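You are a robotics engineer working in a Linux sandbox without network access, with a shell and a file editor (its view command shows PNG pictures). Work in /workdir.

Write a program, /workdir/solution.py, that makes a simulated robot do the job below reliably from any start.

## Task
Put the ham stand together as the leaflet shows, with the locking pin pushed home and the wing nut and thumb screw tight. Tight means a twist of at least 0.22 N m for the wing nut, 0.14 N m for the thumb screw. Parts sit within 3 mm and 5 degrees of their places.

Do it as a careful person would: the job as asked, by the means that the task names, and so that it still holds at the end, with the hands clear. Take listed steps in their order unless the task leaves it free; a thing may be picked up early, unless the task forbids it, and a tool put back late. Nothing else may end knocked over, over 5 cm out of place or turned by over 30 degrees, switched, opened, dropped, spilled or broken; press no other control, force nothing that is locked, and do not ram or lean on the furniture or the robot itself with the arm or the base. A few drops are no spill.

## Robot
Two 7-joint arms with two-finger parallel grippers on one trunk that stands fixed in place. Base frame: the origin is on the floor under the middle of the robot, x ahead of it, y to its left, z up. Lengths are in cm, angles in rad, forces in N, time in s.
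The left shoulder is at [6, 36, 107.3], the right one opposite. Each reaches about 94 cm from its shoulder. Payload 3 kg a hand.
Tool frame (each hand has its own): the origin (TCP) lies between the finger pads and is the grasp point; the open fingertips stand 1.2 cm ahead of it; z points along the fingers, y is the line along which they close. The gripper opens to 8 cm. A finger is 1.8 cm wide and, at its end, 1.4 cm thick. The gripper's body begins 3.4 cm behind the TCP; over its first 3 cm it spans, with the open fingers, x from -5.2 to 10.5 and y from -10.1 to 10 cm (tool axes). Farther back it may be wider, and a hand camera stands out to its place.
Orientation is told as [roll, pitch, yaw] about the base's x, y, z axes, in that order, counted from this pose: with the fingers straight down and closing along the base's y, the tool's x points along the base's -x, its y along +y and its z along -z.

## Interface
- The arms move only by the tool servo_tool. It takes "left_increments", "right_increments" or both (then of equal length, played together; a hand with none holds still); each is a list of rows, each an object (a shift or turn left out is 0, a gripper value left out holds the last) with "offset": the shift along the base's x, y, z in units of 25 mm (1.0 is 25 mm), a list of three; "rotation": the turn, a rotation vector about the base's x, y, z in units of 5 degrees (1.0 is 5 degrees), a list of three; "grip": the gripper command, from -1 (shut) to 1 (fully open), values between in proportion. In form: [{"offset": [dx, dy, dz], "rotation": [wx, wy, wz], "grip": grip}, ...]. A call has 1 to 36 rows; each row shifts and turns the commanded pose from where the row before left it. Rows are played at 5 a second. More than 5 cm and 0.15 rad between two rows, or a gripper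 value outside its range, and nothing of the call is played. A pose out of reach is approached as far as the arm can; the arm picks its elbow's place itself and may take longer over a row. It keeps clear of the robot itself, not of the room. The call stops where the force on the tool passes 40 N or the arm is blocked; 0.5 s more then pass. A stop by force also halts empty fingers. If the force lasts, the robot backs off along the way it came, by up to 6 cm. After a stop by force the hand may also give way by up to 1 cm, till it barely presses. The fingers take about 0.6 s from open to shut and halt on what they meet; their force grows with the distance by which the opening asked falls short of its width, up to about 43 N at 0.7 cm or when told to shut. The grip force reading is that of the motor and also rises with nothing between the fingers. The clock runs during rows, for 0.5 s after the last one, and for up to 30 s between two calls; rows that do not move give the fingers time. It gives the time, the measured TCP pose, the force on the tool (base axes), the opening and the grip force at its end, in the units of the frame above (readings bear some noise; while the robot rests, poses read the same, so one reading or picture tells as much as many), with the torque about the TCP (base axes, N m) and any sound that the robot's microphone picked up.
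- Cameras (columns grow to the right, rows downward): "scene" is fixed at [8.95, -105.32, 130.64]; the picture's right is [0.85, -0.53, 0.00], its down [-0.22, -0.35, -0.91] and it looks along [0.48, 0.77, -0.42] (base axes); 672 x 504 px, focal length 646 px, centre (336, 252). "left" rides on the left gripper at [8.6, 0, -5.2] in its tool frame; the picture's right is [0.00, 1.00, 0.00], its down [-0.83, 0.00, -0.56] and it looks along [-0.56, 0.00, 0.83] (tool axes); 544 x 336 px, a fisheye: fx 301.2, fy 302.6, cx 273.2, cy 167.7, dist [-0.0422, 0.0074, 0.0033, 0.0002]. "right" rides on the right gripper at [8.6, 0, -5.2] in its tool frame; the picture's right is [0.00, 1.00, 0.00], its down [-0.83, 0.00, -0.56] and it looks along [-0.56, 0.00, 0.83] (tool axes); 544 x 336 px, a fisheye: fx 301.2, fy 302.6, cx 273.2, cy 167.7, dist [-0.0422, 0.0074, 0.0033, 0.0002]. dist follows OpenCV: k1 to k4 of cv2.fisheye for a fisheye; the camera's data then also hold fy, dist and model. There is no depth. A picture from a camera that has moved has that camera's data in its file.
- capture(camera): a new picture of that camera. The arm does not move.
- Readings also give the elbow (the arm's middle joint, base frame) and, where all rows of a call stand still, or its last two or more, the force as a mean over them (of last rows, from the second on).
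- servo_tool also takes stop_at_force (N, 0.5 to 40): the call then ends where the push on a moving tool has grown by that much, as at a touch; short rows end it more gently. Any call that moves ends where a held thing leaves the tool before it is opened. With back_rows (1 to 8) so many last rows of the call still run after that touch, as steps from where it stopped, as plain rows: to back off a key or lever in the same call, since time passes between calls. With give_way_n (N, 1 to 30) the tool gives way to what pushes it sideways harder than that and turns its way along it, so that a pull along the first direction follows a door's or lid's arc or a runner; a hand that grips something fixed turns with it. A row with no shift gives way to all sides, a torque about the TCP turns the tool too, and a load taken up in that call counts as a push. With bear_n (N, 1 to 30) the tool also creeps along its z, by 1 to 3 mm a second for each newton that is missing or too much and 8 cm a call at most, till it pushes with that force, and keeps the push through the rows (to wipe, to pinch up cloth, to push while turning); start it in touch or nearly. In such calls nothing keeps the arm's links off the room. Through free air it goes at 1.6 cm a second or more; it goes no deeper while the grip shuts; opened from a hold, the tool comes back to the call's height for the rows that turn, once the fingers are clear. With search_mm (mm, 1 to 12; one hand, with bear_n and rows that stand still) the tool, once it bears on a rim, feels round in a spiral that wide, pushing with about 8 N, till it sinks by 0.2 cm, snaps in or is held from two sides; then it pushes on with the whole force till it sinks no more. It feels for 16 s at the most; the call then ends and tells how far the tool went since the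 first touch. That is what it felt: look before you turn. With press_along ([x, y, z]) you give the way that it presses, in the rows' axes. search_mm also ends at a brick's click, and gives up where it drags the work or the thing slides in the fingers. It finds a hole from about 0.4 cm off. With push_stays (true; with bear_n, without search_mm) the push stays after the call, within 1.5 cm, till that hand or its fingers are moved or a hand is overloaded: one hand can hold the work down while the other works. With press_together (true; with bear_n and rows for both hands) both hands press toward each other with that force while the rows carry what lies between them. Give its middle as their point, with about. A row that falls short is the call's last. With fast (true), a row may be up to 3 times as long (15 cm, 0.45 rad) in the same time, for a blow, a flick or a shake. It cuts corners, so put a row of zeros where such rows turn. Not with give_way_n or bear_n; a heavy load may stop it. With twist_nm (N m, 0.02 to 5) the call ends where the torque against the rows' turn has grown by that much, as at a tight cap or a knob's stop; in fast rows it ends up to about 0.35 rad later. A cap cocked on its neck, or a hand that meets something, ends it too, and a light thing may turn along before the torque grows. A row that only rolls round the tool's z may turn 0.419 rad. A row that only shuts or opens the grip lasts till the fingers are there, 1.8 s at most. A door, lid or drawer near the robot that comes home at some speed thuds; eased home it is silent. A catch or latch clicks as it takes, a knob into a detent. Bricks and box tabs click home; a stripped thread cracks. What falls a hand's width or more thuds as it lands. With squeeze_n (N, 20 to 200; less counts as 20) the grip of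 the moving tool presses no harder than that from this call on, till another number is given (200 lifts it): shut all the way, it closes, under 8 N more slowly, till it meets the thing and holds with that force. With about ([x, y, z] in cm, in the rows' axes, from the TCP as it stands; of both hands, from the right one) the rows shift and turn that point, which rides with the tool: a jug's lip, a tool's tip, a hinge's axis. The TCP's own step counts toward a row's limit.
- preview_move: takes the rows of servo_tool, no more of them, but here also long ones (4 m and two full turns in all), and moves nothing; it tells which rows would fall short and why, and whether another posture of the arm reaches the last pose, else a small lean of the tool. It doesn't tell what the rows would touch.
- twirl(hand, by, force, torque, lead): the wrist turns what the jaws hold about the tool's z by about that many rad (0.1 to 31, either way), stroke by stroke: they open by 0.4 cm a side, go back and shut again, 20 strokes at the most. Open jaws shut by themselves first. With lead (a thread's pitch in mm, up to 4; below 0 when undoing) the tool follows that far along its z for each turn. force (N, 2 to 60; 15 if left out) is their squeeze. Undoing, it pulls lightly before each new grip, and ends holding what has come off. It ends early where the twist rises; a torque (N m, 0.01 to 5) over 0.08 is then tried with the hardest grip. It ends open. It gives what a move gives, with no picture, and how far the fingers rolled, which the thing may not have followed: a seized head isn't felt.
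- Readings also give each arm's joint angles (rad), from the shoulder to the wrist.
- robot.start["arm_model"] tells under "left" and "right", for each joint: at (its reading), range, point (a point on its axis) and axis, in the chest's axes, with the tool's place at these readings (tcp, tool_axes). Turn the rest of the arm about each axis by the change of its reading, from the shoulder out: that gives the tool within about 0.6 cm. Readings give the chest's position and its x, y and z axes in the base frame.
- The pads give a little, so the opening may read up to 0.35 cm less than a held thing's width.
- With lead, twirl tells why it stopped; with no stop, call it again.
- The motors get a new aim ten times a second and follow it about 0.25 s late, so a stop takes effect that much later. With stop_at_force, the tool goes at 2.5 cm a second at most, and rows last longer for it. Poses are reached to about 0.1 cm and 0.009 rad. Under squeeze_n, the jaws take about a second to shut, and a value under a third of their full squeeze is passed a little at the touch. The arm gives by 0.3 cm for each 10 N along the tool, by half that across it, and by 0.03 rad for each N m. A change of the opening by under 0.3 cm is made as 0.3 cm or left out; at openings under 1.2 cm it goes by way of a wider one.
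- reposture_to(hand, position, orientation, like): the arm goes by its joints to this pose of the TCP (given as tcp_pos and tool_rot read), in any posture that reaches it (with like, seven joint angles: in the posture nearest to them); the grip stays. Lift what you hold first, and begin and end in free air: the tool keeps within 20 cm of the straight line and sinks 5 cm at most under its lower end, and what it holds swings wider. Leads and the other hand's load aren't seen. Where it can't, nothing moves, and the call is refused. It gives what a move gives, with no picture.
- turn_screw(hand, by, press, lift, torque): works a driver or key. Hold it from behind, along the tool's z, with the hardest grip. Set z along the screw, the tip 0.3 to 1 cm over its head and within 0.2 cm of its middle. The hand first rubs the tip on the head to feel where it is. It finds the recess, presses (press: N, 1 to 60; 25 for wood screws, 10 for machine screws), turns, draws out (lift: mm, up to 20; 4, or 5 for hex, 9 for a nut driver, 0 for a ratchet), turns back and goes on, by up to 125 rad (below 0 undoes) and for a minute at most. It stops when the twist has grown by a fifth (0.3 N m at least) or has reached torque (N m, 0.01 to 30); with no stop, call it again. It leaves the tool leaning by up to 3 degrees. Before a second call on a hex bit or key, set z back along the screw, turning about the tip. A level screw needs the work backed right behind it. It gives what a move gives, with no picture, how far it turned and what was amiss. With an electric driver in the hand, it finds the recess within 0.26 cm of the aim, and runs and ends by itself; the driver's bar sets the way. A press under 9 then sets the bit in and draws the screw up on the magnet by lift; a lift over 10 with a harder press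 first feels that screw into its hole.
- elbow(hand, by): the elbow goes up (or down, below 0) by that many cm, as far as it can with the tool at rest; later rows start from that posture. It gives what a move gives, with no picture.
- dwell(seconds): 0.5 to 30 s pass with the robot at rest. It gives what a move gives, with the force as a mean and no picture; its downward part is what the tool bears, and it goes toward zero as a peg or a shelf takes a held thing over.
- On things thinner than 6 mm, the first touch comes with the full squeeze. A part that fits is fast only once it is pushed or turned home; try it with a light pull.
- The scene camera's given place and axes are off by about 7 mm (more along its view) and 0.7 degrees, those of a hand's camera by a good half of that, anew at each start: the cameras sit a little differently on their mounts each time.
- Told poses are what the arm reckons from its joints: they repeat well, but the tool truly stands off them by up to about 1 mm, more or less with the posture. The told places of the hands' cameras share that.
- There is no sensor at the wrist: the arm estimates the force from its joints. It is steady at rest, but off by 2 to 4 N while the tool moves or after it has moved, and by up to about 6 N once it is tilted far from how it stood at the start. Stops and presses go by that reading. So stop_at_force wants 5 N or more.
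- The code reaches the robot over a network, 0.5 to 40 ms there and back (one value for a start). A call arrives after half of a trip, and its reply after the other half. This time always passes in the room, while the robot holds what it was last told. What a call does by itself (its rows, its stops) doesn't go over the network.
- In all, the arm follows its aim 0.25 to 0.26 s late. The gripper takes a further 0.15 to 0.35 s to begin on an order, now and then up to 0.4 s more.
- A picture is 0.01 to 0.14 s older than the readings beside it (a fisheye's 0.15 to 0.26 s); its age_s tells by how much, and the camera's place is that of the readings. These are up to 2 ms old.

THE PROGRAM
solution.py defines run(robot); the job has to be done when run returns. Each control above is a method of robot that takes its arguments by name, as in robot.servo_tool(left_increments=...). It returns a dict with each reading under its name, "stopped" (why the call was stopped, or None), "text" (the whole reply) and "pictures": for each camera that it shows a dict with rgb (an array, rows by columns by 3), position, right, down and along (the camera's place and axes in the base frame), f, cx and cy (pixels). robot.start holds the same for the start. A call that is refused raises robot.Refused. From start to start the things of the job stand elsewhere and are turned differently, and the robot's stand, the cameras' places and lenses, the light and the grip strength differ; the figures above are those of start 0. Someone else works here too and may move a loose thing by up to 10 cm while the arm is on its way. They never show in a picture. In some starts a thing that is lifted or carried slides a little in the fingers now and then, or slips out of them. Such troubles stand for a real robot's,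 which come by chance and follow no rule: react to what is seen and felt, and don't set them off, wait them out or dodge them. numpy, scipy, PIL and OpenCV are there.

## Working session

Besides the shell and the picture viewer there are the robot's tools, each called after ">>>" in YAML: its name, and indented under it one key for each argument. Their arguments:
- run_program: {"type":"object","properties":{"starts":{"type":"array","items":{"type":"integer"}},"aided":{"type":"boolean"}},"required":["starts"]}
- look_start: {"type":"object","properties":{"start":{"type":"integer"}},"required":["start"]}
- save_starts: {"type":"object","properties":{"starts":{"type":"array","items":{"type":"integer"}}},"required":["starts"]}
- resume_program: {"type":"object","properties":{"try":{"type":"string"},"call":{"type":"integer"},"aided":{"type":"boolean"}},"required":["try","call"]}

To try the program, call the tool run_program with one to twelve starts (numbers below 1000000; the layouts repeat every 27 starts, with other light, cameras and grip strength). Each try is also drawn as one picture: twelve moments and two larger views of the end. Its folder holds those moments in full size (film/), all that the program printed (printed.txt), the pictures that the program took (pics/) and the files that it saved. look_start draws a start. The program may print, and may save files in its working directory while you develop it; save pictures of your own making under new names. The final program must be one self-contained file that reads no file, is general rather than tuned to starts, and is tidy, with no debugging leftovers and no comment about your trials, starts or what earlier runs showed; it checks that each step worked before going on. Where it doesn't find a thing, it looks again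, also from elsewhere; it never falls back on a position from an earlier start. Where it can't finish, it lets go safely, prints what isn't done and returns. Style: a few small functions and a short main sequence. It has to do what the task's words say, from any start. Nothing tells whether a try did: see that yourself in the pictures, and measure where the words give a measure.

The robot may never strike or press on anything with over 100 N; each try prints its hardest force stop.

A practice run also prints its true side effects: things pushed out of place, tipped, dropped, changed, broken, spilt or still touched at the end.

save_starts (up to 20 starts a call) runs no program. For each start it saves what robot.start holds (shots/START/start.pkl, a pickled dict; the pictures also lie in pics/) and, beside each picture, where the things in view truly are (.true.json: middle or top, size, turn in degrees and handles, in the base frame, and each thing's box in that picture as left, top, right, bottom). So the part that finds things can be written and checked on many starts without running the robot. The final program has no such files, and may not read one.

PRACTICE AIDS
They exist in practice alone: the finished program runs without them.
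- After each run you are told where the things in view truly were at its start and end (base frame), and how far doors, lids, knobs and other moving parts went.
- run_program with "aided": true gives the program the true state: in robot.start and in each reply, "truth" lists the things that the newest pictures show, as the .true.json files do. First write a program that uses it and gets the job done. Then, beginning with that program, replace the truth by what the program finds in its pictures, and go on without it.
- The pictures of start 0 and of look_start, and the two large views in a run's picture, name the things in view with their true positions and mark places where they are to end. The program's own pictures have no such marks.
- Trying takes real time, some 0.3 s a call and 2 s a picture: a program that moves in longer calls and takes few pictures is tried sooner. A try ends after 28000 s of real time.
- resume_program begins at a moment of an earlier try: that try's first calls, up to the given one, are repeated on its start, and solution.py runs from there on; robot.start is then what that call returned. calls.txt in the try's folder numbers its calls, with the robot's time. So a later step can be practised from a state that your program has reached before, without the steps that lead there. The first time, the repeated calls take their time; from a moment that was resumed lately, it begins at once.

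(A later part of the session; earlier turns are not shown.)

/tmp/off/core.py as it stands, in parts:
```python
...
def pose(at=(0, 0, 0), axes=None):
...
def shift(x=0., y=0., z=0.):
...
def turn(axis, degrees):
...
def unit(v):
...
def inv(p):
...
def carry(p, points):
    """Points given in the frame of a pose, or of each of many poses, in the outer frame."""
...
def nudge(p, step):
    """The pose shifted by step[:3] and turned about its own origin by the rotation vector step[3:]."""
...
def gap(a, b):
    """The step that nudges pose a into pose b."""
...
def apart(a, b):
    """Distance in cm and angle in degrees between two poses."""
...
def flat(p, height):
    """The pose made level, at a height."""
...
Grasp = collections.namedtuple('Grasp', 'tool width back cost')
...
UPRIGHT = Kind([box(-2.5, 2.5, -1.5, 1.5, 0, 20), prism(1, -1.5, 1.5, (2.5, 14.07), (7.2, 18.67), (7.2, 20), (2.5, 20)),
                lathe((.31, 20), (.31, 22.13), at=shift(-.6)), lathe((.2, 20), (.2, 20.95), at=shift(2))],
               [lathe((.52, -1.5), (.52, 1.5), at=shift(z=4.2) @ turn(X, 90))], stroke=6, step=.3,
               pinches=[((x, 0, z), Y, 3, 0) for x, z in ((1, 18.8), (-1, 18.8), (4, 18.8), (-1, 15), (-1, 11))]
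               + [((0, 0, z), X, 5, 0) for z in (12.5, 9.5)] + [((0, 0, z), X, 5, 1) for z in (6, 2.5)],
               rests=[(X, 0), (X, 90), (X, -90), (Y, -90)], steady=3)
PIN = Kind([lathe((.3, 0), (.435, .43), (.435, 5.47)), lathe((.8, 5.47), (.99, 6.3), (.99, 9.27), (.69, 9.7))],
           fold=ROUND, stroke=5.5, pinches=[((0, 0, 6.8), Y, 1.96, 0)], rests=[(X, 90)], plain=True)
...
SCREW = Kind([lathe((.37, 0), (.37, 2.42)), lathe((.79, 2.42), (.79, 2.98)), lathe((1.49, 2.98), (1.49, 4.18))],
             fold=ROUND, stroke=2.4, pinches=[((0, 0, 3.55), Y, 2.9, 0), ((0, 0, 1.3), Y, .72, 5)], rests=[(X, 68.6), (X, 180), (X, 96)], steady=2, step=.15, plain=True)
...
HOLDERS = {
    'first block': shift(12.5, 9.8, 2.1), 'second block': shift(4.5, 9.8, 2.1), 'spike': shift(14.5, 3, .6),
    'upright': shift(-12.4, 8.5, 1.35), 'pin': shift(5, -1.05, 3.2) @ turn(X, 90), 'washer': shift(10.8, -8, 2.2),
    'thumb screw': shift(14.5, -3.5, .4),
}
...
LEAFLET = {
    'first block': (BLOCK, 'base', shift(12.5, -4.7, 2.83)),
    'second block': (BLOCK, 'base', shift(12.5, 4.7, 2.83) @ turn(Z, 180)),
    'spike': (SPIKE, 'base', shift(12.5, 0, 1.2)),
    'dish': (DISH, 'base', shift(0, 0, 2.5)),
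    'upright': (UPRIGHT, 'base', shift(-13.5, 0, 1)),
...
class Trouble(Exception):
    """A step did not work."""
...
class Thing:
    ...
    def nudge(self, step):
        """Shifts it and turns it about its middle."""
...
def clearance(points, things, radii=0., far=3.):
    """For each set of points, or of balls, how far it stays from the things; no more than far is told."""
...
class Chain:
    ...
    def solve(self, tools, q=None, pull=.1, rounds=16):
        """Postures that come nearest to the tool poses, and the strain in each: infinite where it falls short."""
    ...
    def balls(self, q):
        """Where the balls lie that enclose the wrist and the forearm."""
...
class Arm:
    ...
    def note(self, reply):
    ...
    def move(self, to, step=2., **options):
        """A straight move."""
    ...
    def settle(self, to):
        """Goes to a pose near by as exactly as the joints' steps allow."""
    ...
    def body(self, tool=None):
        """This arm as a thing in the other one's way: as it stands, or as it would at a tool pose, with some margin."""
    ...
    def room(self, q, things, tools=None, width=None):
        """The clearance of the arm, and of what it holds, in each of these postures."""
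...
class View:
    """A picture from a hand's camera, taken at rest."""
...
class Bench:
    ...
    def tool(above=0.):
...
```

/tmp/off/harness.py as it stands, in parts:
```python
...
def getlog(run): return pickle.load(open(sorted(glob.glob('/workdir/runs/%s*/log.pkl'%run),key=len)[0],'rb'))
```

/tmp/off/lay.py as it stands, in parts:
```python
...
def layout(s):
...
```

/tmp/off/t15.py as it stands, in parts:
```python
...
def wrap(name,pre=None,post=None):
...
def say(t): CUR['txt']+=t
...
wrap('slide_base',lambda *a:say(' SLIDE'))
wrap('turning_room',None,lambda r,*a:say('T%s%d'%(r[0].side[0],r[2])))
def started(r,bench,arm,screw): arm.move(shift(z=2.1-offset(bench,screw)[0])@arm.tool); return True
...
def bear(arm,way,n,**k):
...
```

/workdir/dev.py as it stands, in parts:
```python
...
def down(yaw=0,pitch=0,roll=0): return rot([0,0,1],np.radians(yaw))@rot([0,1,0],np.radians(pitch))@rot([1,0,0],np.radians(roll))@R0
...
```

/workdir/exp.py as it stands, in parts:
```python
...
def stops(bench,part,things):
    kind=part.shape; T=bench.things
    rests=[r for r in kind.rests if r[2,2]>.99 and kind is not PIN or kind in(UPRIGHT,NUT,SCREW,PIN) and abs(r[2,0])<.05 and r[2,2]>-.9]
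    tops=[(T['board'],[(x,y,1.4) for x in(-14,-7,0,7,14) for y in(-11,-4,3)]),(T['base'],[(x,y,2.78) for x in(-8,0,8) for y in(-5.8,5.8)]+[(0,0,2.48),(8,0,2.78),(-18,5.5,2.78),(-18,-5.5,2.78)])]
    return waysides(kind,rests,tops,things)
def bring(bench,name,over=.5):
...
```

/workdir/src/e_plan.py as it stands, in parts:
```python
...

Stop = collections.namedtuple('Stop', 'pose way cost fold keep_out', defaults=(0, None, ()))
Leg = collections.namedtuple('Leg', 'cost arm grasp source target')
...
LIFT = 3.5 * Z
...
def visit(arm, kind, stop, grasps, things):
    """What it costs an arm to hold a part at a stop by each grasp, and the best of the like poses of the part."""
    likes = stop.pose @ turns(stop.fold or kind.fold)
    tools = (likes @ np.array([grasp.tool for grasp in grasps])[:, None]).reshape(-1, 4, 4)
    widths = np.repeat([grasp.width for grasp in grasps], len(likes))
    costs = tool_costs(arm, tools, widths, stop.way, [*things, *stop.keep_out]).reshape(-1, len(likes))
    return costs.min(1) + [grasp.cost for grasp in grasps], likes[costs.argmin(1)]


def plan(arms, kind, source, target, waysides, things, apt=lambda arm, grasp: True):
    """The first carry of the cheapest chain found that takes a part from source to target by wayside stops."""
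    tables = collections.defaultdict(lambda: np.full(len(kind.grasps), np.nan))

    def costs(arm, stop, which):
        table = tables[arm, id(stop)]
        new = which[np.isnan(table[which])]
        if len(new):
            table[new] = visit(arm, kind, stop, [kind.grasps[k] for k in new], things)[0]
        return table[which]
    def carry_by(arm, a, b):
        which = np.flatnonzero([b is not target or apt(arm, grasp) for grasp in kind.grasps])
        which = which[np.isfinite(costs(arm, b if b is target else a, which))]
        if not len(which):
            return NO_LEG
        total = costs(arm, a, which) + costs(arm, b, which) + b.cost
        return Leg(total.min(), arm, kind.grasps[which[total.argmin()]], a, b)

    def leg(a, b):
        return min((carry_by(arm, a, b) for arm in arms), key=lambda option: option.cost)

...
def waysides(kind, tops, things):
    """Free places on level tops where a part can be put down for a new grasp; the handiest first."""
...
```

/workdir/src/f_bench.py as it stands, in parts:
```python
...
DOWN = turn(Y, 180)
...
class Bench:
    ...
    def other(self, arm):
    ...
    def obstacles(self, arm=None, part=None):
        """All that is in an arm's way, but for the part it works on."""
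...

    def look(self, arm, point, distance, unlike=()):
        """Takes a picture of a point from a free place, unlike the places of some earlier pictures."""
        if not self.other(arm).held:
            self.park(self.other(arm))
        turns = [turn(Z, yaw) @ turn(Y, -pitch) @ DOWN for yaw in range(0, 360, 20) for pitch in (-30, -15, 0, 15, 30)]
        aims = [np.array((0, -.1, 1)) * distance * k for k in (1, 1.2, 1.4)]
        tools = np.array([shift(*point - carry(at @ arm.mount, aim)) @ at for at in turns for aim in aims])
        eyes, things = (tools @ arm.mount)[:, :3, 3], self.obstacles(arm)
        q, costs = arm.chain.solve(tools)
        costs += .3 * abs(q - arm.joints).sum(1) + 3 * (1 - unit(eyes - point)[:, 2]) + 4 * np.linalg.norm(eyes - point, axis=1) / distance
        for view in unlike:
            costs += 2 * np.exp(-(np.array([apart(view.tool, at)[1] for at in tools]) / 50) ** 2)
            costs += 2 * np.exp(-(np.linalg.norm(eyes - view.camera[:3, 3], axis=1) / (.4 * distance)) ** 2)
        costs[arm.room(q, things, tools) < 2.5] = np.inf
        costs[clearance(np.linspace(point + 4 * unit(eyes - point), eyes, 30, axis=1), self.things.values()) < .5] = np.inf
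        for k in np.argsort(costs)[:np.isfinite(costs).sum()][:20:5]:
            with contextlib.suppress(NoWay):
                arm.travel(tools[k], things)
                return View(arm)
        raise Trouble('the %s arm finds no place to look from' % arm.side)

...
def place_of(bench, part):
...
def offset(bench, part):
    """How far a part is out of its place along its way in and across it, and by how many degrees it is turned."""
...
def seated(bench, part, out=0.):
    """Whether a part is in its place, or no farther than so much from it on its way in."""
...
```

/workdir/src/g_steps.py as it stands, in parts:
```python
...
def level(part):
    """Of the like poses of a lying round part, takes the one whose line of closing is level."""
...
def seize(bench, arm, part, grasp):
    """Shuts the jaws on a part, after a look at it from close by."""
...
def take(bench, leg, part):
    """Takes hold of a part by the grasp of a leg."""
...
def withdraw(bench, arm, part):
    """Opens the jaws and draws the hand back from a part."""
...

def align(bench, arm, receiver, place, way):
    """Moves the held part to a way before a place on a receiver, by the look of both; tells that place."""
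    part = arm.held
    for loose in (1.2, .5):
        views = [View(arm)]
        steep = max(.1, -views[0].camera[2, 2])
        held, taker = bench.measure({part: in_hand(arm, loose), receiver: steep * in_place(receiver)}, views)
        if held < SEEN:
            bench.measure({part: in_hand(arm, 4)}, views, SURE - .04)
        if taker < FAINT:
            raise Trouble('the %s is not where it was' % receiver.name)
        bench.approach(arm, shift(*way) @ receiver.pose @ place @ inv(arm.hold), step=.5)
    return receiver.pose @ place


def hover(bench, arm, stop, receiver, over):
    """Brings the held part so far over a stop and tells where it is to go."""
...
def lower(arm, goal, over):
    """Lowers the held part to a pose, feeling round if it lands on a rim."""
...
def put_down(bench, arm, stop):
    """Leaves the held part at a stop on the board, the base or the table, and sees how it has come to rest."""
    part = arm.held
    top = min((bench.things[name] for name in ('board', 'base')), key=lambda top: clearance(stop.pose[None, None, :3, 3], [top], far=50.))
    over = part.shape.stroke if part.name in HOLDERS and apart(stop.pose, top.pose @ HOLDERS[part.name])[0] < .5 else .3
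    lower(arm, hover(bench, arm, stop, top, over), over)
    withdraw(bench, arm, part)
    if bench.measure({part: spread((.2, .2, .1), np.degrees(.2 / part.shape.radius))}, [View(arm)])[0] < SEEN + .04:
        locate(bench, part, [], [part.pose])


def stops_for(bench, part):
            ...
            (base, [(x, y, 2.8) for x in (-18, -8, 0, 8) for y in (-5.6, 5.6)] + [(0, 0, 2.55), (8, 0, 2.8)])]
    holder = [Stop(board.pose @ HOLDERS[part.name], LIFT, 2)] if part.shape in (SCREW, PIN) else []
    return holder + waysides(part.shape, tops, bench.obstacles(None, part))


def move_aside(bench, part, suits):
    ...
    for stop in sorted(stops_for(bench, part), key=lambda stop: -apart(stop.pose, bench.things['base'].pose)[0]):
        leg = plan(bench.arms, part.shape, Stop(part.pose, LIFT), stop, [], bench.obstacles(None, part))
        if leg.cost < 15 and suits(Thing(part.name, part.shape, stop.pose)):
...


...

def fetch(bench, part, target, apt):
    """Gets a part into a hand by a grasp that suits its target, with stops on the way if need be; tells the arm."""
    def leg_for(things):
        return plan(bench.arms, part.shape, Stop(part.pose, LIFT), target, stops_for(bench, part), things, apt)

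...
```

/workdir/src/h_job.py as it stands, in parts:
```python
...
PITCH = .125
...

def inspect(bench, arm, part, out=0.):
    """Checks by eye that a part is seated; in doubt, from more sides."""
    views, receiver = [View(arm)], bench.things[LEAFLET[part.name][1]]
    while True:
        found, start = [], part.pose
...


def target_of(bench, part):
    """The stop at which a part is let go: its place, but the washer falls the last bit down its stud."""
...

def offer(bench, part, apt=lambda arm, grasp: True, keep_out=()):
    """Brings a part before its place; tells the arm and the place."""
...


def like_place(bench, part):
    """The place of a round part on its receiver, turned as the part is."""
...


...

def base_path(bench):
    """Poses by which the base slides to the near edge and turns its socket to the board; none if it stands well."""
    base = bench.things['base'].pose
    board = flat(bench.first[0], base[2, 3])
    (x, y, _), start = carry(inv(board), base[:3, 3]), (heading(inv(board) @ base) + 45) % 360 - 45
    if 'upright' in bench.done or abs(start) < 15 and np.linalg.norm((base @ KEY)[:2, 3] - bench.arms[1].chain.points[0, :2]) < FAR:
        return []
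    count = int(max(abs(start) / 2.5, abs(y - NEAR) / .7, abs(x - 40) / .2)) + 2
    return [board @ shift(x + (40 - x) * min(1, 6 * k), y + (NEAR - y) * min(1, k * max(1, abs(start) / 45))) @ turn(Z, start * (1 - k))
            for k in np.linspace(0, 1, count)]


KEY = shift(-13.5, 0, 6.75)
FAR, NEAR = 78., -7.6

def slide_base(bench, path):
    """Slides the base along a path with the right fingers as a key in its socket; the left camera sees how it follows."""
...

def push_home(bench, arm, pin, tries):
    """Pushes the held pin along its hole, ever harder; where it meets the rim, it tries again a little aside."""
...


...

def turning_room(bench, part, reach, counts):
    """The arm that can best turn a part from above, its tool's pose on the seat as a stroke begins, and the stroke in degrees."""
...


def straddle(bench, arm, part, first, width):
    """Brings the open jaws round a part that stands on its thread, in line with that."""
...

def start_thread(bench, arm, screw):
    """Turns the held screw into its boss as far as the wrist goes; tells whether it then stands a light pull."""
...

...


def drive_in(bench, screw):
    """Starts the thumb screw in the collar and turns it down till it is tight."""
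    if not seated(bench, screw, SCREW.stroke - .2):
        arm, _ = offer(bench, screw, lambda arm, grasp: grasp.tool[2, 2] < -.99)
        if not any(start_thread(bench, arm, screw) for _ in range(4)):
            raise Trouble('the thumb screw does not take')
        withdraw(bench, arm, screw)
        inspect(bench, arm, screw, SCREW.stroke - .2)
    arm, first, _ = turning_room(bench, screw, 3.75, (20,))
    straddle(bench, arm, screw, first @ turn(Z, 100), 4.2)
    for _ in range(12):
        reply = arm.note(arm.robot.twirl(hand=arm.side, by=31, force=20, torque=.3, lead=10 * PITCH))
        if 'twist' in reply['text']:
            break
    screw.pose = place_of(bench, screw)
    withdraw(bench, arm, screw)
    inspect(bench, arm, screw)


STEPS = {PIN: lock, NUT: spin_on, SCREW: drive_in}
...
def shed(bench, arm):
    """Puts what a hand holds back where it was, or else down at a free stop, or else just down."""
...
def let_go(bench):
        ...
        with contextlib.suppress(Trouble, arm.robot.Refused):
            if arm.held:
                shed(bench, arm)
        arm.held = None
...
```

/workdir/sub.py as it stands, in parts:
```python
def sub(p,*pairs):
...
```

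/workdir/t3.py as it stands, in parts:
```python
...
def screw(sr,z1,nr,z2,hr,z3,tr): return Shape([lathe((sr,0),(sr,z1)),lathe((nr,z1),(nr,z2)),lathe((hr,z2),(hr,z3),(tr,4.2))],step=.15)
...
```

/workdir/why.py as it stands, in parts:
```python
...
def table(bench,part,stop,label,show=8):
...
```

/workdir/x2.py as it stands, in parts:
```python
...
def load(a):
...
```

```bash
cd /workdir; cat > v3.py <<'E'
from harness import *
for run in ('031_start0','029_start0','029_start1','030_start0','030_start1'):
    L=getlog(run); last=None; print(run)
    for i,l in enumerate(L):
        if l['tag']=='thumb screw':
            o=[(t['centre'],t['tilt'],t['yaw']) for n in('thumb screw','hoof collar') for t in l['truth'] if t['name']==n]
            if o!=last: print(' ',i,l['n'],l['side'],l['held'],l['tool'][:3,3].round(2),round(l['width'],2),o)
            last=o
E
OMP_NUM_THREADS=1 python v3.py | cut -c1-170 | head -60; grep -n "thumb" runs/031_start0/trace.txt | head -3; awk '/INSTALL thumb/{f=1} f' runs/031_start0/trace.txt | cut -c1-200 | head -36
```

```text
031_start0
  18 171 left None [63.   12.54 87.95] 4.88 [([63.0, 12.5, 82.5], 0, -90.0), ([63.7, -2.3, 104.9], 0, -87.0)]
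  21 190 left thumb screw [62.96 12.48 87.86] 2.83 [([63.0, 12.5, 86.0], 0, -90.0), ([63.7, -2.3, 104.9], 0, -87.0)]
  22 193 left thumb screw [ 63.88  -5.36 114.12] 2.83 [([63.9, -5.4, 112.3], 1, -175.0), ([63.7, -2.3, 104.9], 0, -87.0)]
  23 196 left thumb screw [ 63.92  -5.42 113.16] 2.83 [([63.9, -5.4, 111.3], 1, -178.0), ([63.7, -2.3, 104.9], 0, -87.0)]
  24 200 left thumb screw [ 63.72  -5.41 113.16] 2.83 [([63.8, -5.4, 111.3], 1, 10.0), ([63.7, -2.3, 104.9], 0, -87.0)]
  25 203 left thumb screw [ 63.81  -5.64 113.28] 2.83 [([63.9, -5.6, 111.4], 2, 13.0), ([63.7, -2.3, 104.9], 0, -87.0)]
  26 211 left thumb screw [ 63.82  -5.64 111.5 ] 2.83 [([63.9, -5.6, 109.6], 1, 6.0), ([63.6, -2.5, 105.2], 1, -85.0)]
  27 214 left thumb screw [ 63.86  -5.49 113.31] 2.83 [([63.9, -5.5, 111.5], 2, 7.0), ([63.6, -2.6, 107.0], 2, -86.0)]
029_start0
029_start1
  196 1236 right None [63.01 -7.6  87.91] 4.94 [([63.1, -7.6, 82.5], 0, 35.0), ([72.4, -22.6, 104.9], 0, -94.0)]
  197 1244 right thumb screw [63.13 -7.62 87.9 ] 2.85 [([63.1, -7.6, 86.0], 0, 36.0), ([72.4, -22.6, 104.9], 0, -94.0)]
  198 1247 right thumb screw [ 72.21 -25.79 114.14] 2.85 [([72.1, -25.7, 112.3], 4, 90.0), ([72.4, -22.6, 104.9], 0, -94.0)]
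  199 1250 right thumb screw [ 72.26 -25.83 113.27] 2.85 [([72.2, -25.7, 111.4], 4, 92.0), ([72.4, -22.6, 104.9], 0, -94.0)]
  200 1261 right None [ 72.27 -26.   116.1 ] 4.95 [([70.0, -43.2, 84.9], 180, -85.0), ([72.4, -22.6, 104.9], 0, -94.0)]
030_start0
  20 132 left None [62.99 12.62 87.88] 4.86 [([63.0, 12.5, 82.5], 0, -90.0), ([63.7, -2.5, 104.9], 0, -87.0)]
030_start1
74: 167  257  421 INSTALL thumb screw
75: 167  257  422   pick thumb screw left cost 0.7 w2.90 at [0.   0.   3.95] z [ 0.  0. -1.] to [ 64.  -5. 107.]
76: 171  270  436     fit@check v18 thumb screw 0.22 d[0. 0. 0.] [0. 0. 0.] e[ 0. -0.  0.]
 167  257  421 INSTALL thumb screw
 167  257  422   pick thumb screw left cost 0.7 w2.90 at [0.   0.   3.95] z [ 0.  0. -1.] to [ 64.  -5. 107.]
 171  270  436     fit@check v18 thumb screw 0.22 d[0. 0. 0.] [0. 0. 0.] e[ 0. -0.  0.]
 177  282  448     fit@check v20 thumb screw 0.34 d[-0.02 -0.04 -0.03] [0.1 0.  0.1] e[-0.  -0.1  0. ]
 190  296  463     fit@pick v21 thumb screw 0.27 d[0. 0. 0.] [0. 0. 0.] e[-0.  -0.1  0. ]
 190  296  463    held 2.83 tilt 1
 193  304  475     fit@align v22 thumb screw 0.54 d[ 0.01 -0.04  0.11] [-1.2 -0.2  1.9] e[-0.  -0.   0.1]
 193  304  475     fit@align v22 collar 0.58 d[ 0.04  0.02 -0.02] [-0.1 -0.1  0. ] e[-0.  -0.1  0.2]
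 196  306  479     fit@align v23 thumb screw 0.50 d[-0.01 -0.03 -0.03] [ 0.5 -0.2 -0.2] e[-0.  -0.1  0.1]
 196  306  479     fit@align v23 collar 0.58 d[-0.01 -0.01 -0.01] [ 0.1 -0.1  0.1] e[-0.  -0.1  0.1]
 200  313  490     fit@align v24 thumb screw 0.39 d[ 0.02  0.16 -0.13] [ 1.2  0.1 -2.7] e[-0.   0.2 -0. ]
 200  313  490     fit@align v24 collar 0.51 d[-0.04  0.02 -0.01] [ 0.1 -0.   0. ] e[-0.1 -0.1  0.1]
 203  315  494     fit@align v25 thumb screw 0.42 d[ 0.02 -0.07  0.02] [-2.4 -0.7  1.7] e[-0.   0.1 -0. ]
 203  315  494     fit@align v25 collar 0.49 d[ 0.02  0.01 -0.01] [-0.  -0.2 -0.1] e[-0.1 -0.1  0.1]
 206  319  501    bear left 6  [-0.01 -0.02 -1.9 ] [-0.3 -0.4 -0.5] [[2.0, -0.2, 4.5]] [0.68 0.02 0.49]
 208  329  522    thread None [0.97 0.03 0.14] [-0.6, -0.3, -1.8]
 211  338  535     fit@align v26 thumb screw 0.34 d[0.02 0.02 0.02] [ 2.7 -1.   0.1] e[-0.   0.2  0. ]
 211  338  535     fit@align v26 collar 0.33 d[0.03 0.01 0.06] [-0.3  0.2  0.6] e[ 0.1  0.2 -0.1]
 214  340  540     fit@align v27 thumb screw 0.31 d[-0.01  0.02 -0.03] [-0.2  0.8  1.5] e[-0.   0.2 -0.1]
 214  340  540     fit@align v27 collar 0.12 d[0. 0. 0.] [0. 0. 0.] e[ 0.1  0.3 -1.9]
 214  340  540     fit@align v27 thumb screw 0.29 d[0. 0. 0.] [0. 0. 0.] e[-0.   0.2 -0.1]
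 214  340  540 thumb screw the collar is not where it was
 214  340  540    at run:11 install:1601 drive_in:1549 <genexpr>:1549 start_thread:1538 align:1242
 214  340  540 == snap 214 trouble
 217  354  560    [217 servo_tool] stopped in row 32 (left hand): the force on the tool passed its limit at 47 N (the readings are from after the stop); the commanded pose is now the measured one
 218  356  563    [218 servo_tool] stopped in row 4 (left hand): the force on the tool passed its limit at 47 N (the readings are from after the stop); the commanded pose is now the measured one
 220  367  584    [220 servo_tool] stopped in row 2 (left hand): the force on the tool passed its limit at 55 N (the readings are from after the stop); the commanded pose is now the measured one
 221  376  598    [221 servo_tool] stopped in row 29 (left hand): the force on the tool passed its limit at 40 N (the readings are from after the stop); the commanded pose is now the measured one
 225  384  607 clock 384 real 607
```

```bash
cd /workdir; cat > v3.py <<'E'
from harness import *
for n,ss in (('thumb screw',(8,10,14,26,25)),('wing nut',(2,3,14,18,21,19,12)),('upright',(12,19,23))):
  for s in ss:
    T=layout(s); B=T['board'].pose; p=T[n]; l=inv(B)@p.pose
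    near=sorted((round(float(clearance(carry(p.pose,p.shape.skin)[None],[t],far=9.)[0]),1),k) for k,t in T.items() if t is not p)[:3]
    print(n,s,B[:2,3],carry(l,p.shape.middle).round(1),'z',l[:3,2].round(2),'x',l[:3,0].round(2),near)
E
OMP_NUM_THREADS=1 python v3.py; cat x2.py
```

```text
thumb screw 8 [66.5 22. ] [ 28.9 -10.9   1.1] z [-0.59  0.72  0.37] x [-0.78 -0.63 -0.02] [(6.4, 'base'), (9.0, 'board'), (9.0, 'collar')]
thumb screw 10 [71.5 27. ] [ 19.1 -13.5   1.5] z [-0.84 -0.54 -0.07] x [ 0.54 -0.84  0.  ] [(0.2, 'board'), (6.2, 'base'), (6.7, 'washer')]
thumb screw 14 [71.5 12. ] [ 16.3 -13.2   1.6] z [-0.78 -0.61 -0.14] x [ 0.61 -0.79 -0.03] [(0.1, 'board'), (4.2, 'wing nut'), (4.3, 'base')]
thumb screw 26 [71.5  7. ] [ 15.  -13.    1.7] z [-0.22 -0.96 -0.14] x [ 0.95 -0.25  0.2 ] [(0.1, 'board'), (4.0, 'washer'), (7.0, 'base')]
thumb screw 25 [66.5 12. ] [14.5 -3.5  2.5] z [0. 0. 1.] x [1. 0. 0.] [(-0.5, 'board'), (3.1, 'washer'), (3.8, 'spike')]
wing nut 2 [66.5 22. ] [ 10.9 -13.7   1. ] z [-1.   -0.01 -0.02] x [-0.02  0.9   0.43] [(0.0, 'board'), (2.6, 'washer'), (4.3, 'pin')]
wing nut 3 [71.5 12. ] [ 12.4 -13.4   1.1] z [0.97 0.23 0.12] x [-0.26  0.84  0.47] [(0.2, 'board'), (2.6, 'washer'), (5.7, 'pin')]
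wing nut 14 [71.5 12. ] [  7.6 -13.8   1.1] z [-0.11 -0.54 -0.84] x [-0.98  0.19  0.  ] [(0.1, 'board'), (2.4, 'pin'), (3.6, 'thumb screw')]
wing nut 18 [66.5 12. ] [ -0.1 -13.7   1.1] z [-1.    0.06  0.03] x [-0.07 -0.9  -0.42] [(0.1, 'board'), (4.0, 'pin'), (4.2, 'dish')]
wing nut 21 [71.5 27. ] [-5.8 15.   0.8] z [-0.12 -0.99 -0.1 ] x [ 0.97 -0.09 -0.21] [(1.2, 'board'), (5.4, 'second block'), (9.0, 'base')]
wing nut 19 [76.5 22. ] [9.2 3.4 2.1] z [ 0.86 -0.21 -0.47] x [0.24 0.97 0.  ] [(0.0, 'board'), (3.0, 'spike'), (3.3, 'first block')]
wing nut 12 [76.5 22. ] [9.  3.5 2.1] z [ 0.3   0.83 -0.47] x [-0.94  0.34  0.  ] [(0.0, 'board'), (2.3, 'spike'), (3.5, 'first block')]
upright 12 [76.5 22. ] [-10.1   8.5  12.4] z [0. 0. 1.] x [1. 0. 0.] [(-0.1, 'board'), (2.8, 'collar'), (9.0, 'base')]
upright 19 [76.5 22. ] [-10.1   8.5  12.4] z [0. 0. 1.] x [1. 0. 0.] [(-0.1, 'board'), (5.0, 'collar'), (9.0, 'base')]
upright 23 [76.5 22. ] [-10.1   8.5  12.4] z [0. 0. 1.] x [1. 0. 0.] [(-0.1, 'board'), (5.0, 'collar'), (9.0, 'base')]
"x2.py FAILFILE|RUN:N PART [sl sr tl tr]: why a plan fails"
from why2 import *
def load(a):
    if ':' in a: return fromsnap(a.split(':')[0],int(a.split(':')[1]))[1]
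    robot=Fake(int(a.split('_')[0])); bench,robot.s=loads(open('/tmp/fail_%s.pkl'%a,'rb').read(),robot); return bench
if __name__=='__main__':
    bench=load(sys.argv[1]); part=bench.things[sys.argv[2]]; level(part); a,b=Stop(part.pose,LIFT),target_of(bench,part)
    print(a.pose[:3,3].round(1),a.pose[:3,2].round(2),'local',carry(inv(bench.things['board'].pose),a.pose[:3,3]).round(1),b.pose[:3,3].round(1),[ (x.chain.forward(x.joints[None])[2][0,6]@x.tool[:3,2]).round(1) for x in bench.arms])
    table(bench,part,a,'src'); table(bench,part,b,'tgt'); st=stops_for(bench,part); print(len(st),'stops')
    for w in sys.argv[3:]: print(w); reasons(bench,part,dict(s=a,t=b,h=st[0])[w[0]],bench.arms[w[1]=='r'])
```

```bash
cd /workdir; cp -r src /tmp/src_ctx8
cat > /tmp/p1.py <<'E'
import re
from sub import sub
sub('f_bench.py',
('''    def look(self, arm, point, distance, unlike=()):
        """Takes a picture of a point from a free place, unlike the places of some earlier pictures."""''',
'''    def look(self, arm, point, distance, unlike=(), side=Z):
        """Takes a picture of a point from a free place on one side of it, unlike the places of some earlier pictures."""'''),
('''3 * (1 - unit(eyes - point)[:, 2]) +''','''3 * (1 - unit(eyes - point) @ unit(side)) * np.linalg.norm(side) +'''),
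('''eyes, 30, axis=1), self.things.values()) < .5]''','''eyes, 30, axis=1), [*self.things.values(), things[-1]]) < .5]'''))
sub('g_steps.py',
('''def align(bench, arm, receiver, place, way):
    """Moves the held part to a way before a place on a receiver, by the look of both; tells that place."""
    part = arm.held
    for loose in (1.2, .5):
        views = [View(arm)]
''','''def align(bench, arm, receiver, place, way):
    """Moves the held part to a way before a place on a receiver, by the look of both; tells that place.

    If the way is level, the other hand's camera looks on from the side.
    """
    part, watchers = arm.held, [arm]
    if abs(unit(way)[2]) < .5:
        watchers.append(bench.other(arm))
        bench.look(watchers[1], part.pose[:3, 3], 18, side=8 * receiver.pose[:3, 0] + 4 * unit(way))
    for loose in (1.2, .5):
        views = [View(watcher) for watcher in watchers]
'''),
('''    over = part.shape.stroke if part.name in HOLDERS and apart(stop.pose, top.pose @ HOLDERS[part.name])[0] < .5 else .3
    lower(arm, hover(bench, arm, stop, top, over), over)
''','''    if part.name in HOLDERS and apart(stop.pose, top.pose @ HOLDERS[part.name])[0] < .5:
        lower(arm, hover(bench, arm, stop, top, part.shape.stroke), part.shape.stroke)
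    else:
        goal = hover(bench, arm, stop, top, .6)
        arm.move(shift(z=-.1) @ goal @ inv(arm.hold), step=.2, stop_at_force=6)
        part.pose = goal
'''),
('''    holder = [Stop(board.pose @ HOLDERS[part.name], LIFT, 2)] if part.shape in (SCREW, PIN) else []
    return holder + waysides(''','''    return waysides('''))
s=open('src/h_job.py').read()
def cut(a,b,new):
    global s
    i=s.index(a); j=s.index(b,i); s=s[:i]+new+s[j:]
cut('STUD =','\n\n\ndef inspect','''THREAD = .8
KEY = shift(-13.5, 0, 6.75)
FAR, NEAR = 99., -8.
STUD = [Grasp(shift(-.6, 0, 21.35 + tilt / 110) @ turn(Z, yaw) @ turn(Y, tilt) @ DOWN, .62, 3.5, 0)
        for yaw in range(0, 360, 30) for tilt in range(-45, 46, 15)]''')
cut('def offer','def like_place','''def offer(bench, part, hands=None):
    """Brings a part before its place; tells the arm and the place."""
    target = target_of(bench, part)
    arm = fetch(bench, part, target, hands or bench.arms)
    return arm, hover(bench, arm, target, bench.things[LEAFLET[part.name][1]], part.shape.stroke)


''')
cut('def base_path','def slide_base','''def base_path(bench):
    """Poses by which the base slides to the table's near edge if it stands far off, or with its socket by the leaflet."""
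    base = bench.things['base'].pose
    board = flat(bench.first[0], base[2, 3])
    backward = base[:3, 0] @ board[:3, 0] < 0
    step = gap(base, board @ shift(38.4 if backward else 40, NEAR) @ turn(Z, 180 * backward))
    far = np.linalg.norm((base @ KEY)[:2, 3] - bench.arms[1].chain.points[0, :2]) > FAR
    if 'upright' in bench.done or not (far or backward) or np.linalg.norm(step * (1, 1, 0, 0, 0, 20)) < 1.2:
        return []
    return [nudge(base, k * step) for k in np.linspace(0, 1, int(np.linalg.norm(step * (1, 1, 0, 0, 0, 20)) / .7) + 2)]


''')
cut('def push_home','def turning_room','''def push_home(bench, arm, pin):
    """Pushes the held pin along its hole, ever harder; where it meets the rim, it tries again a little aside."""
    base, place = bench.things['base'], like_place(bench, pin)
    for aside in (Z / 4, -Z / 4, X / 4, -X / 4, Z / 2, 0 * Z):
        for force in (10, 16, 22, 28):
            arm.bear(-place_of(bench, pin)[:3, 2], force, rows=20 if .5 < offset(bench, pin)[0] < 4.8 or force == 10 else 8)
        if offset(bench, pin)[0] < 4.5:
            return
        arm.settle(base.pose @ shift(*aside) @ place @ shift(z=PIN.stroke + .6) @ inv(arm.hold))
    arm.move(base.pose @ place @ shift(z=PIN.stroke + 1.5) @ inv(arm.hold), step=.3)
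    raise Trouble('the pin does not go in')


def hold_down(bench, arm, keep_out):
    """Grips the upright's stud and presses the stand on to the table."""
    upright = bench.things['upright']
    costs, _ = visit(arm, UPRIGHT, Stop(upright.pose, LIFT), STUD, bench.obstacles(arm) + [keep_out])
    if np.isinf(costs.min()):
        raise Trouble('the %s hand has no room to hold the stand' % arm.side)
    seize(bench, arm, upright, STUD[costs.argmin()])
    arm.bear(-Z, 20, rows=10, push_stays=True)


def lock(bench, pin):
    """Pushes the pin home with the hand on the socket's side while the other one holds the stand down."""
    if seated(bench, pin):
        return
    arm, helper = bench.arms[::1 if bench.things['base'].pose[1, 0] < 0 else -1]
    if seated(bench, pin, PIN.stroke - 1):
        level(pin)
        leg = plan([arm], PIN, Stop(pin.pose, Z / 10), Stop(place_of(bench, pin), Z / 10), [], bench.obstacles(None, pin), [arm])
        if not leg.arm:
            raise Trouble('there is no way to grasp the pin')
        take(bench, leg, pin)
    else:
        _, goal = offer(bench, pin, [arm])
        arm.move(goal @ shift(z=PIN.stroke - .3) @ inv(arm.hold), step=.2, stop_at_force=6)
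    hold_down(bench, helper, arm.body(bench.things['base'].pose @ like_place(bench, pin) @ inv(arm.hold)))
    push_home(bench, arm, pin)
    withdraw(bench, arm, pin)
    withdraw(bench, helper, bench.things['upright'])
    inspect(bench, helper, pin)


''')
cut('def start_thread','STEPS =','''def drive_in(bench, screw):
    """Stands the thumb screw in the collar's boss and turns it down till it is tight."""
    if not seated(bench, screw, THREAD + .3):
        arm, goal = offer(bench, screw)
        lower(arm, goal @ shift(z=THREAD), SCREW.stroke - THREAD)
        withdraw(bench, arm, screw)
        inspect(bench, arm, screw, THREAD + .3)
    arm, first, _ = turning_room(bench, screw, 3.75, (20,))
    straddle(bench, arm, screw, first @ turn(Z, 100), 4.2)
    for _ in range(12):
        reply = arm.note(arm.robot.twirl(hand=arm.side, by=31, force=20, torque=.3, lead=10 * PITCH))
        if 'twist' in reply['text']:
            break
    screw.pose = place_of(bench, screw)
    withdraw(bench, arm, screw)
    inspect(bench, arm, screw)


''')
s=s.replace('''            if arm.held:
                shed(bench, arm)''','''            if arm.held and not seated(bench, arm.held, max(0, arm.held.shape.stroke - 1)):
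                shed(bench, arm)''')
open('src/h_job.py','w').write(s)
sub('e_plan.py',
("Stop = collections.namedtuple('Stop', 'pose way cost fold keep_out', defaults=(0, None, ()))","Stop = collections.namedtuple('Stop', 'pose way cost fold', defaults=(0, None))"),
("stop.way, [*things, *stop.keep_out])","stop.way, things)"),
('''things, apt=lambda arm, grasp: True):
    """The first carry of the cheapest chain found that takes a part from source to target by wayside stops."""''','''things, hands):
    """The first carry of the cheapest chain found that takes a part by wayside stops to a target, where one of the hands holds it."""'''),
("which = np.flatnonzero([b is not target or apt(arm, grasp) for grasp in kind.grasps])","which = np.arange(len(kind.grasps))"),
("for arm in arms), key","for arm in (hands if b is target else arms)), key"))
sub('g_steps.py',("stop, [], bench.obstacles(None, part))","stop, [], bench.obstacles(None, part), bench.arms)"),
("def fetch(bench, part, target, apt):","def fetch(bench, part, target, hands):"),("things, apt)","things, hands)"),
("Gets a part into a hand by","Gets a part into one of the hands by"))
E
python /tmp/p1.py 2>&1 || PYTHONPATH=. python /tmp/p1.py; python build.py
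sed -i "/^def started/d;/^wrap('start_thread'/d" t15.py; sed -i "/start_thread/d" dv.py
python - <<'E'
s=open('/workdir/t15.py').read()
s=s.replace("wrap('turning_room'","wrap('hold_down',None,lambda r,b,arm,k:say('H%.0f'%tilt(arm)))\nwrap('turning_room'")
open('/workdir/t15.py','w').write(s)
E
export OMP_NUM_THREADS=1; (python t15.py all 2 4 10 > /tmp/o1.txt 2>&1 & python t15.py all 22 25 0 > /tmp/o2.txt 2>&1; wait); cat /tmp/o1.txt /tmp/o2.txt
```

```text
2 83s  SLIDE fir:r15 sec:l30 spi:l1 dis:l1 upr:l15 pin:r30(19)FAIL(the left hand has no room to hold the st@lock/hold_down) pin:r30(7)r30(18)FAIL(the left hand has no room to hold the st@lock/hold_down) col:l30 was:r0 win:r25(17)r37FAIL(no hand has room to turn the wing nut@spin_on/turning_room) win:FAIL(no hand has room to turn the wing nut@spin_on/turning_room) thu:r0Tr200
4 62s  SLIDE fir:l0 sec:l0 spi:l0 dis:l1 upr:l15 pin:r30(26)FAIL(the left hand has no room to hold the st@lock/hold_down) pin:r30(11)r30(24)FAIL(the left hand has no room to hold the st@lock/hold_down) col:l15 was:r1 win:l28(12)FAIL(no hand has room to turn the wing nut@spin_on/turning_room) win:FAIL(no hand has room to turn the wing nut@spin_on/turning_room) thu:r1Tr200
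10 45s  fir:l45(10) sec:l0r0 spi:r15 dis:l15 upr:l14 pin:l30H0 col:l15 was:r0 win:l15Tr80 thu:r19(17)r9Tr200
22 72s  SLIDE fir:l0 sec:l0 spi:l0 dis:l1 upr:l15 pin:r30(22)FAIL(the left hand has no room to hold the st@lock/hold_down) pin:r30(7)r30(20)FAIL(the left hand has no room to hold the st@lock/hold_down) col:l15 was:r0 win:l13l7FAIL(no hand has room to turn the wing nut@spin_on/turning_room) win:FAIL(no hand has room to turn the wing nut@spin_on/turning_room) thu:r0Tr200
25 62s  SLIDE fir:r0 sec:l15 spi:l1 dis:r0 upr:l45 pin:r30(23)FAIL(the left hand has no room to hold the st@lock/hold_down) pin:r30r30(21)FAIL(the left hand has no room to hold the st@lock/hold_down) col:r0 was:r1 win:r43(8)Tr60 thu:r0Tr200
0 42s  fir:l15 sec:l0r0 spi:r1 dis:l0 upr:l0 pin:l30(10)H45 col:l0 was:r0 win:l28(8)Tr80 thu:l0Tr200
```

```bash
cd /workdir; cat why2.py; export OMP_NUM_THREADS=1; cat > v3.py <<'E'
from x2 import *
b=load('4_pin'); arm=b.arms[1]; pin=b.things['pin']; print(arm.tool.round(2),arm.joints.round(2),arm.chain.low.round(2),arm.chain.high.round(2))
print(arm.chain.balls(arm.joints[None])[0].round())
up=b.things['upright']; print(up.pose[:3,3].round(1))
h=b.arms[0]; ghost=arm.body(b.things['base'].pose@core.like_place(b,pin)@inv(arm.hold))
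for g in STUD:
    t=(up.pose@g.tool)[None]; q,c=h.chain.solve(t)
    if np.isfinite(c[0]): print(t[0,:3,2].round(1),t[0,:3,0].round(1),'%.1f'%c[0],[ '%s %.1f'%(o.name[:5],r) for o in b.obstacles(h)+[ghost] for r in h.room(q,[o],t,1.4) if r<.6])
b=load('4_win'); nut=b.things['wing nut']
for a in b.arms:
  for yaw in range(0,360,20):
    t=(place_of(b,nut)@shift(z=1.7)@turn(Z,-yaw)@DOWN)[None]; q,c=a.chain.solve(t)
    if np.isfinite(c[0]): print(a.side,yaw,t[0,:3,0].round(1),q[0].round(1),'%.1f'%c[0],[ '%s %.1f'%(o.name[:5],r) for o in b.obstacles(None,nut) for r in a.room(q,[o],t,5.4) if r<.6])
E
python v3.py
```

```text
from why import *
def reasons(bench,part,stop,arm,sel=lambda g:True,turns=None):
    things=bench.obstacles(None,part); k=part.shape; rows={}
    for i,t in enumerate(things):
        if t.name=='fence': t.name='f%d'%(i-len(things)+5)
    for g in filter(sel,k.grasps):
      for j,like in enumerate(stop.pose@core.turns(stop.fold or k.fold)):
        tool=like@g.tool
        if tool[2,2]>.6: continue
        why=[]; (q,),(c,)=arm.chain.solve(tool[None])
        for lab,m in (('',tool),('b',tool@shift(z=-BACK)),('w',shift(*stop.way)@tool)):
            (q2,),(c2,)=arm.chain.solve(m[None],q,pull=0,rounds=4)
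            if np.isinf(c2): why.append('IK'+lab)
            for t in things:
                r=clearance(carry(m[None],hand_points(g.width+SLACK)),[t])[0]; r2=clearance(arm.chain.balls(q2[None]),[t],arm.chain.RADII)[0] if np.isfinite(c2) else 1
                if min(r,r2)<.08: why.append('%s%s%s%.1f'%(t.name[:3],'*'*int(r2<r),lab,min(r,r2)))
            if why: break
        key=('xyz'[np.argmax(abs(g.tool[:3,1]))],*np.round(tool[:3,2],1).tolist())
        sc=sum(1 if 'IK' in w else .1-float(w[w.rindex('-'):]) if '-' in w else .1 for w in why)
        if key not in rows or sc<rows[key][0]: rows[key]=(sc,why,(g.tool[:3,3]).round(1))
    for key,(sc,why,at) in sorted(rows.items(),key=lambda r:r[1][0])[:10]: print('   ',key,at,why)
if __name__=='__main__':
  for s in map(int,sys.argv[4:]):
    bench,part,a,b=setup(s,sys.argv[1]); print(s,part.name); reasons(bench,part,a if sys.argv[2]=='src' else b,bench.arms[sys.argv[3]=='r'])
[[  0.87   0.    -0.5   68.65]
 [  0.    -1.    -0.   -24.9 ]
 [ -0.5    0.    -0.87  86.01]
 [  0.     0.     0.     1.  ]] [-0.3   0.99  0.69  1.26 -0.42  1.59 -2.75] [-2.66 -1.63 -1.36  0.65 -1.96  0.32 -3.53] [2.66 1.63 1.36 2.89 1.96 2.97 1.96]
[[ 76. -25.  98.]
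 [ 78. -25. 102.]
 [ 81. -25. 108.]
 [ 72. -28. 108.]
 [ 69. -21. 109.]
 [ 63. -26. 113.]
 [ 56. -34. 117.]
 [ 49. -39. 121.]
 [ 36. -40. 119.]]
[ 58.5 -24.9  81. ]
[ 0.  -0.5 -0.9] [ 0.  -0.9  0.5] 1.3 ['uprig 0.1', 'right -5.2', 'right -11.4']
[ 0.  -0.7 -0.7] [ 0.  -0.7  0.7] 0.8 ['uprig 0.2', 'right -5.1', 'right -8.5']
[ 0.1 -0.2 -1. ] [ 0.5 -0.8  0.3] 0.3 ['uprig 0.0', 'right -5.9', 'right -11.0']
[ 0.3 -0.4 -0.9] [ 0.4 -0.7  0.5] 0.8 ['uprig 0.1', 'right -4.6', 'right -10.5']
[ 0.2 -0.1 -1. ] [ 0.8 -0.5  0.3] 0.0 ['uprig 0.0', 'right -5.7', 'right -9.2']
[ 0.4 -0.2 -0.9] [ 0.8 -0.4  0.5] 0.1 ['uprig 0.1', 'right -5.8', 'right -8.1']
[ 0.6 -0.4 -0.7] [ 0.6 -0.4  0.7] 1.2 ['uprig 0.2', 'right -6.0', 'right -5.2']
[ 0.3  0.  -1. ] [1.  0.  0.3] 0.1 ['uprig 0.0', 'right -6.0', 'right -11.2']
[ 0.5  0.  -0.9] [0.9 0.  0.5] 0.1 ['uprig 0.1', 'right -5.3', 'right -10.3']
[ 0.7  0.  -0.7] [0.7 0.  0.7] 0.2 ['uprig 0.2', 'right -5.8', 'right -6.0']
[ 0.6  0.4 -0.7] [0.6 0.4 0.7] 0.9 ['uprig 0.2', 'right -5.7', 'right -6.0']
[-0.4 -0.6 -0.7] [ 0.4  0.6 -0.7] 0.2 ['uprig -0.6', 'right -4.9', 'right -10.0']
[-0.2 -0.4 -0.9] [ 0.4  0.8 -0.5] 0.2 ['uprig -0.5', 'right -6.5', 'right -10.6']
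[ 0.  -0.7 -0.7] [-0.   0.7 -0.7] 0.3 ['uprig -0.6', 'right -5.5', 'right -8.5']
[ 0.  -0.5 -0.9] [-0.   0.9 -0.5] 0.0 ['uprig -0.5', 'right -5.5', 'right -11.4']
[ 0.  -0.3 -1. ] [-0.   1.  -0.3] 0.0 ['uprig -0.2', 'right -6.8', 'right -12.5']
[ 0.4 -0.6 -0.7] [-0.4  0.6 -0.7] 1.4 ['uprig -0.6', 'right -2.2', 'right -7.2']
[ 0.3 -0.4 -0.9] [-0.4  0.7 -0.5] 0.2 ['uprig -0.5', 'right -4.0', 'right -10.4']
[ 0.1 -0.2 -1. ] [-0.5  0.8 -0.3] 0.0 ['uprig -0.2', 'right -6.0', 'right -11.1']
[ 0.6 -0.4 -0.7] [-0.6  0.4 -0.7] 1.2 ['uprig -0.6', 'right -1.8', 'right -5.0']
[ 0.4 -0.2 -0.9] [-0.8  0.4 -0.5] 0.1 ['uprig -0.5', 'right -3.5', 'right -8.0']
[ 0.2 -0.1 -1. ] [-0.8  0.5 -0.3] 0.0 ['uprig -0.2', 'right -5.4', 'right -9.3']
[ 0.7  0.  -0.7] [-0.7 -0.  -0.7] 0.2 ['uprig -0.6', 'right -1.7', 'right -5.4']
[ 0.5  0.  -0.9] [-0.9 -0.  -0.5] 0.1 ['uprig -0.5', 'right -4.3', 'right -10.1']
[ 0.3  0.  -1. ] [-1.  -0.  -0.3] 0.1 ['uprig -0.2', 'right -5.0', 'right -11.1']
[ 0.6  0.4 -0.7] [-0.6 -0.4 -0.7] 0.9 ['uprig -0.6', 'right -5.6', 'right -5.5']
[-0.2 -0.4 -0.9] [-0.4 -0.8  0.5] 0.4 ['uprig 0.1', 'right -6.5', 'right -10.7']
[-0.4 -0.6 -0.7] [-0.4 -0.6  0.7] 0.2 ['uprig 0.2', 'right -4.9', 'right -9.5']
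right 0 [ 0. -1. -0.] [ 0.2  0.   0.   2.2 -0.   1.  -1.4] 0.0 ['colla -0.2']
right 20 [-0.3 -0.9 -0. ] [ 0.2  0.   0.   2.2 -0.   1.  -1. ] 0.0 ['colla -0.2']
right 40 [-0.6 -0.8 -0. ] [ 0.2  0.   0.   2.2 -0.   1.  -0.7] 0.0 ['colla 0.3']
right 60 [-0.9 -0.5 -0. ] [ 0.2  0.   0.   2.2 -0.   1.  -0.3] 0.0 ['colla -0.2', 'uprig 0.4']
right 80 [-1.  -0.2 -0. ] [ 0.2  0.   0.   2.2 -0.   1.   0. ] 0.0 ['colla -0.1', 'uprig 0.3']
right 100 [-1.   0.2 -0. ] [0.2 0.  0.  2.2 0.  1.  0.4] 0.0 ['colla -0.1', 'uprig 0.3']
right 120 [-0.9  0.5 -0. ] [0.2 0.  0.  2.2 0.  1.  0.7] 0.0 ['colla -0.2', 'uprig 0.4']
right 140 [-0.6  0.8 -0. ] [0.2 0.  0.  2.2 0.  1.  1.1] 0.0 ['colla 0.4']
right 160 [-0.3  0.9 -0. ] [0.2 0.  0.  2.2 0.  1.  1.4] 0.0 ['colla 0.3']
right 180 [-0.  1. -0.] [0.2 0.  0.  2.2 0.  1.  1.8] 0.3 ['colla 0.2']
right 240 [ 0.9  0.5 -0. ] [ 0.2  0.   0.   2.2  0.   1.  -3.5] 0.7 ['colla -0.2', 'uprig 0.4']
right 260 [ 1.   0.2 -0. ] [ 0.2  0.   0.   2.2  0.   1.  -3.1] 0.0 ['colla -0.1', 'uprig 0.3']
right 280 [ 1.  -0.2 -0. ] [ 0.2  0.   0.   2.2  0.   1.  -2.8] 0.0 ['colla -0.1', 'uprig 0.3']
right 300 [ 0.9 -0.5 -0. ] [ 0.2  0.   0.   2.2 -0.   1.  -2.4] 0.0 ['colla -0.2', 'uprig 0.4']
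right 320 [ 0.6 -0.8 -0. ] [ 0.2  0.   0.   2.2 -0.   1.  -2.1] 0.0 ['colla 0.4']
right 340 [ 0.3 -0.9 -0. ] [ 0.2  0.   0.   2.2 -0.   1.  -1.7] 0.0 ['colla -0.2']
```

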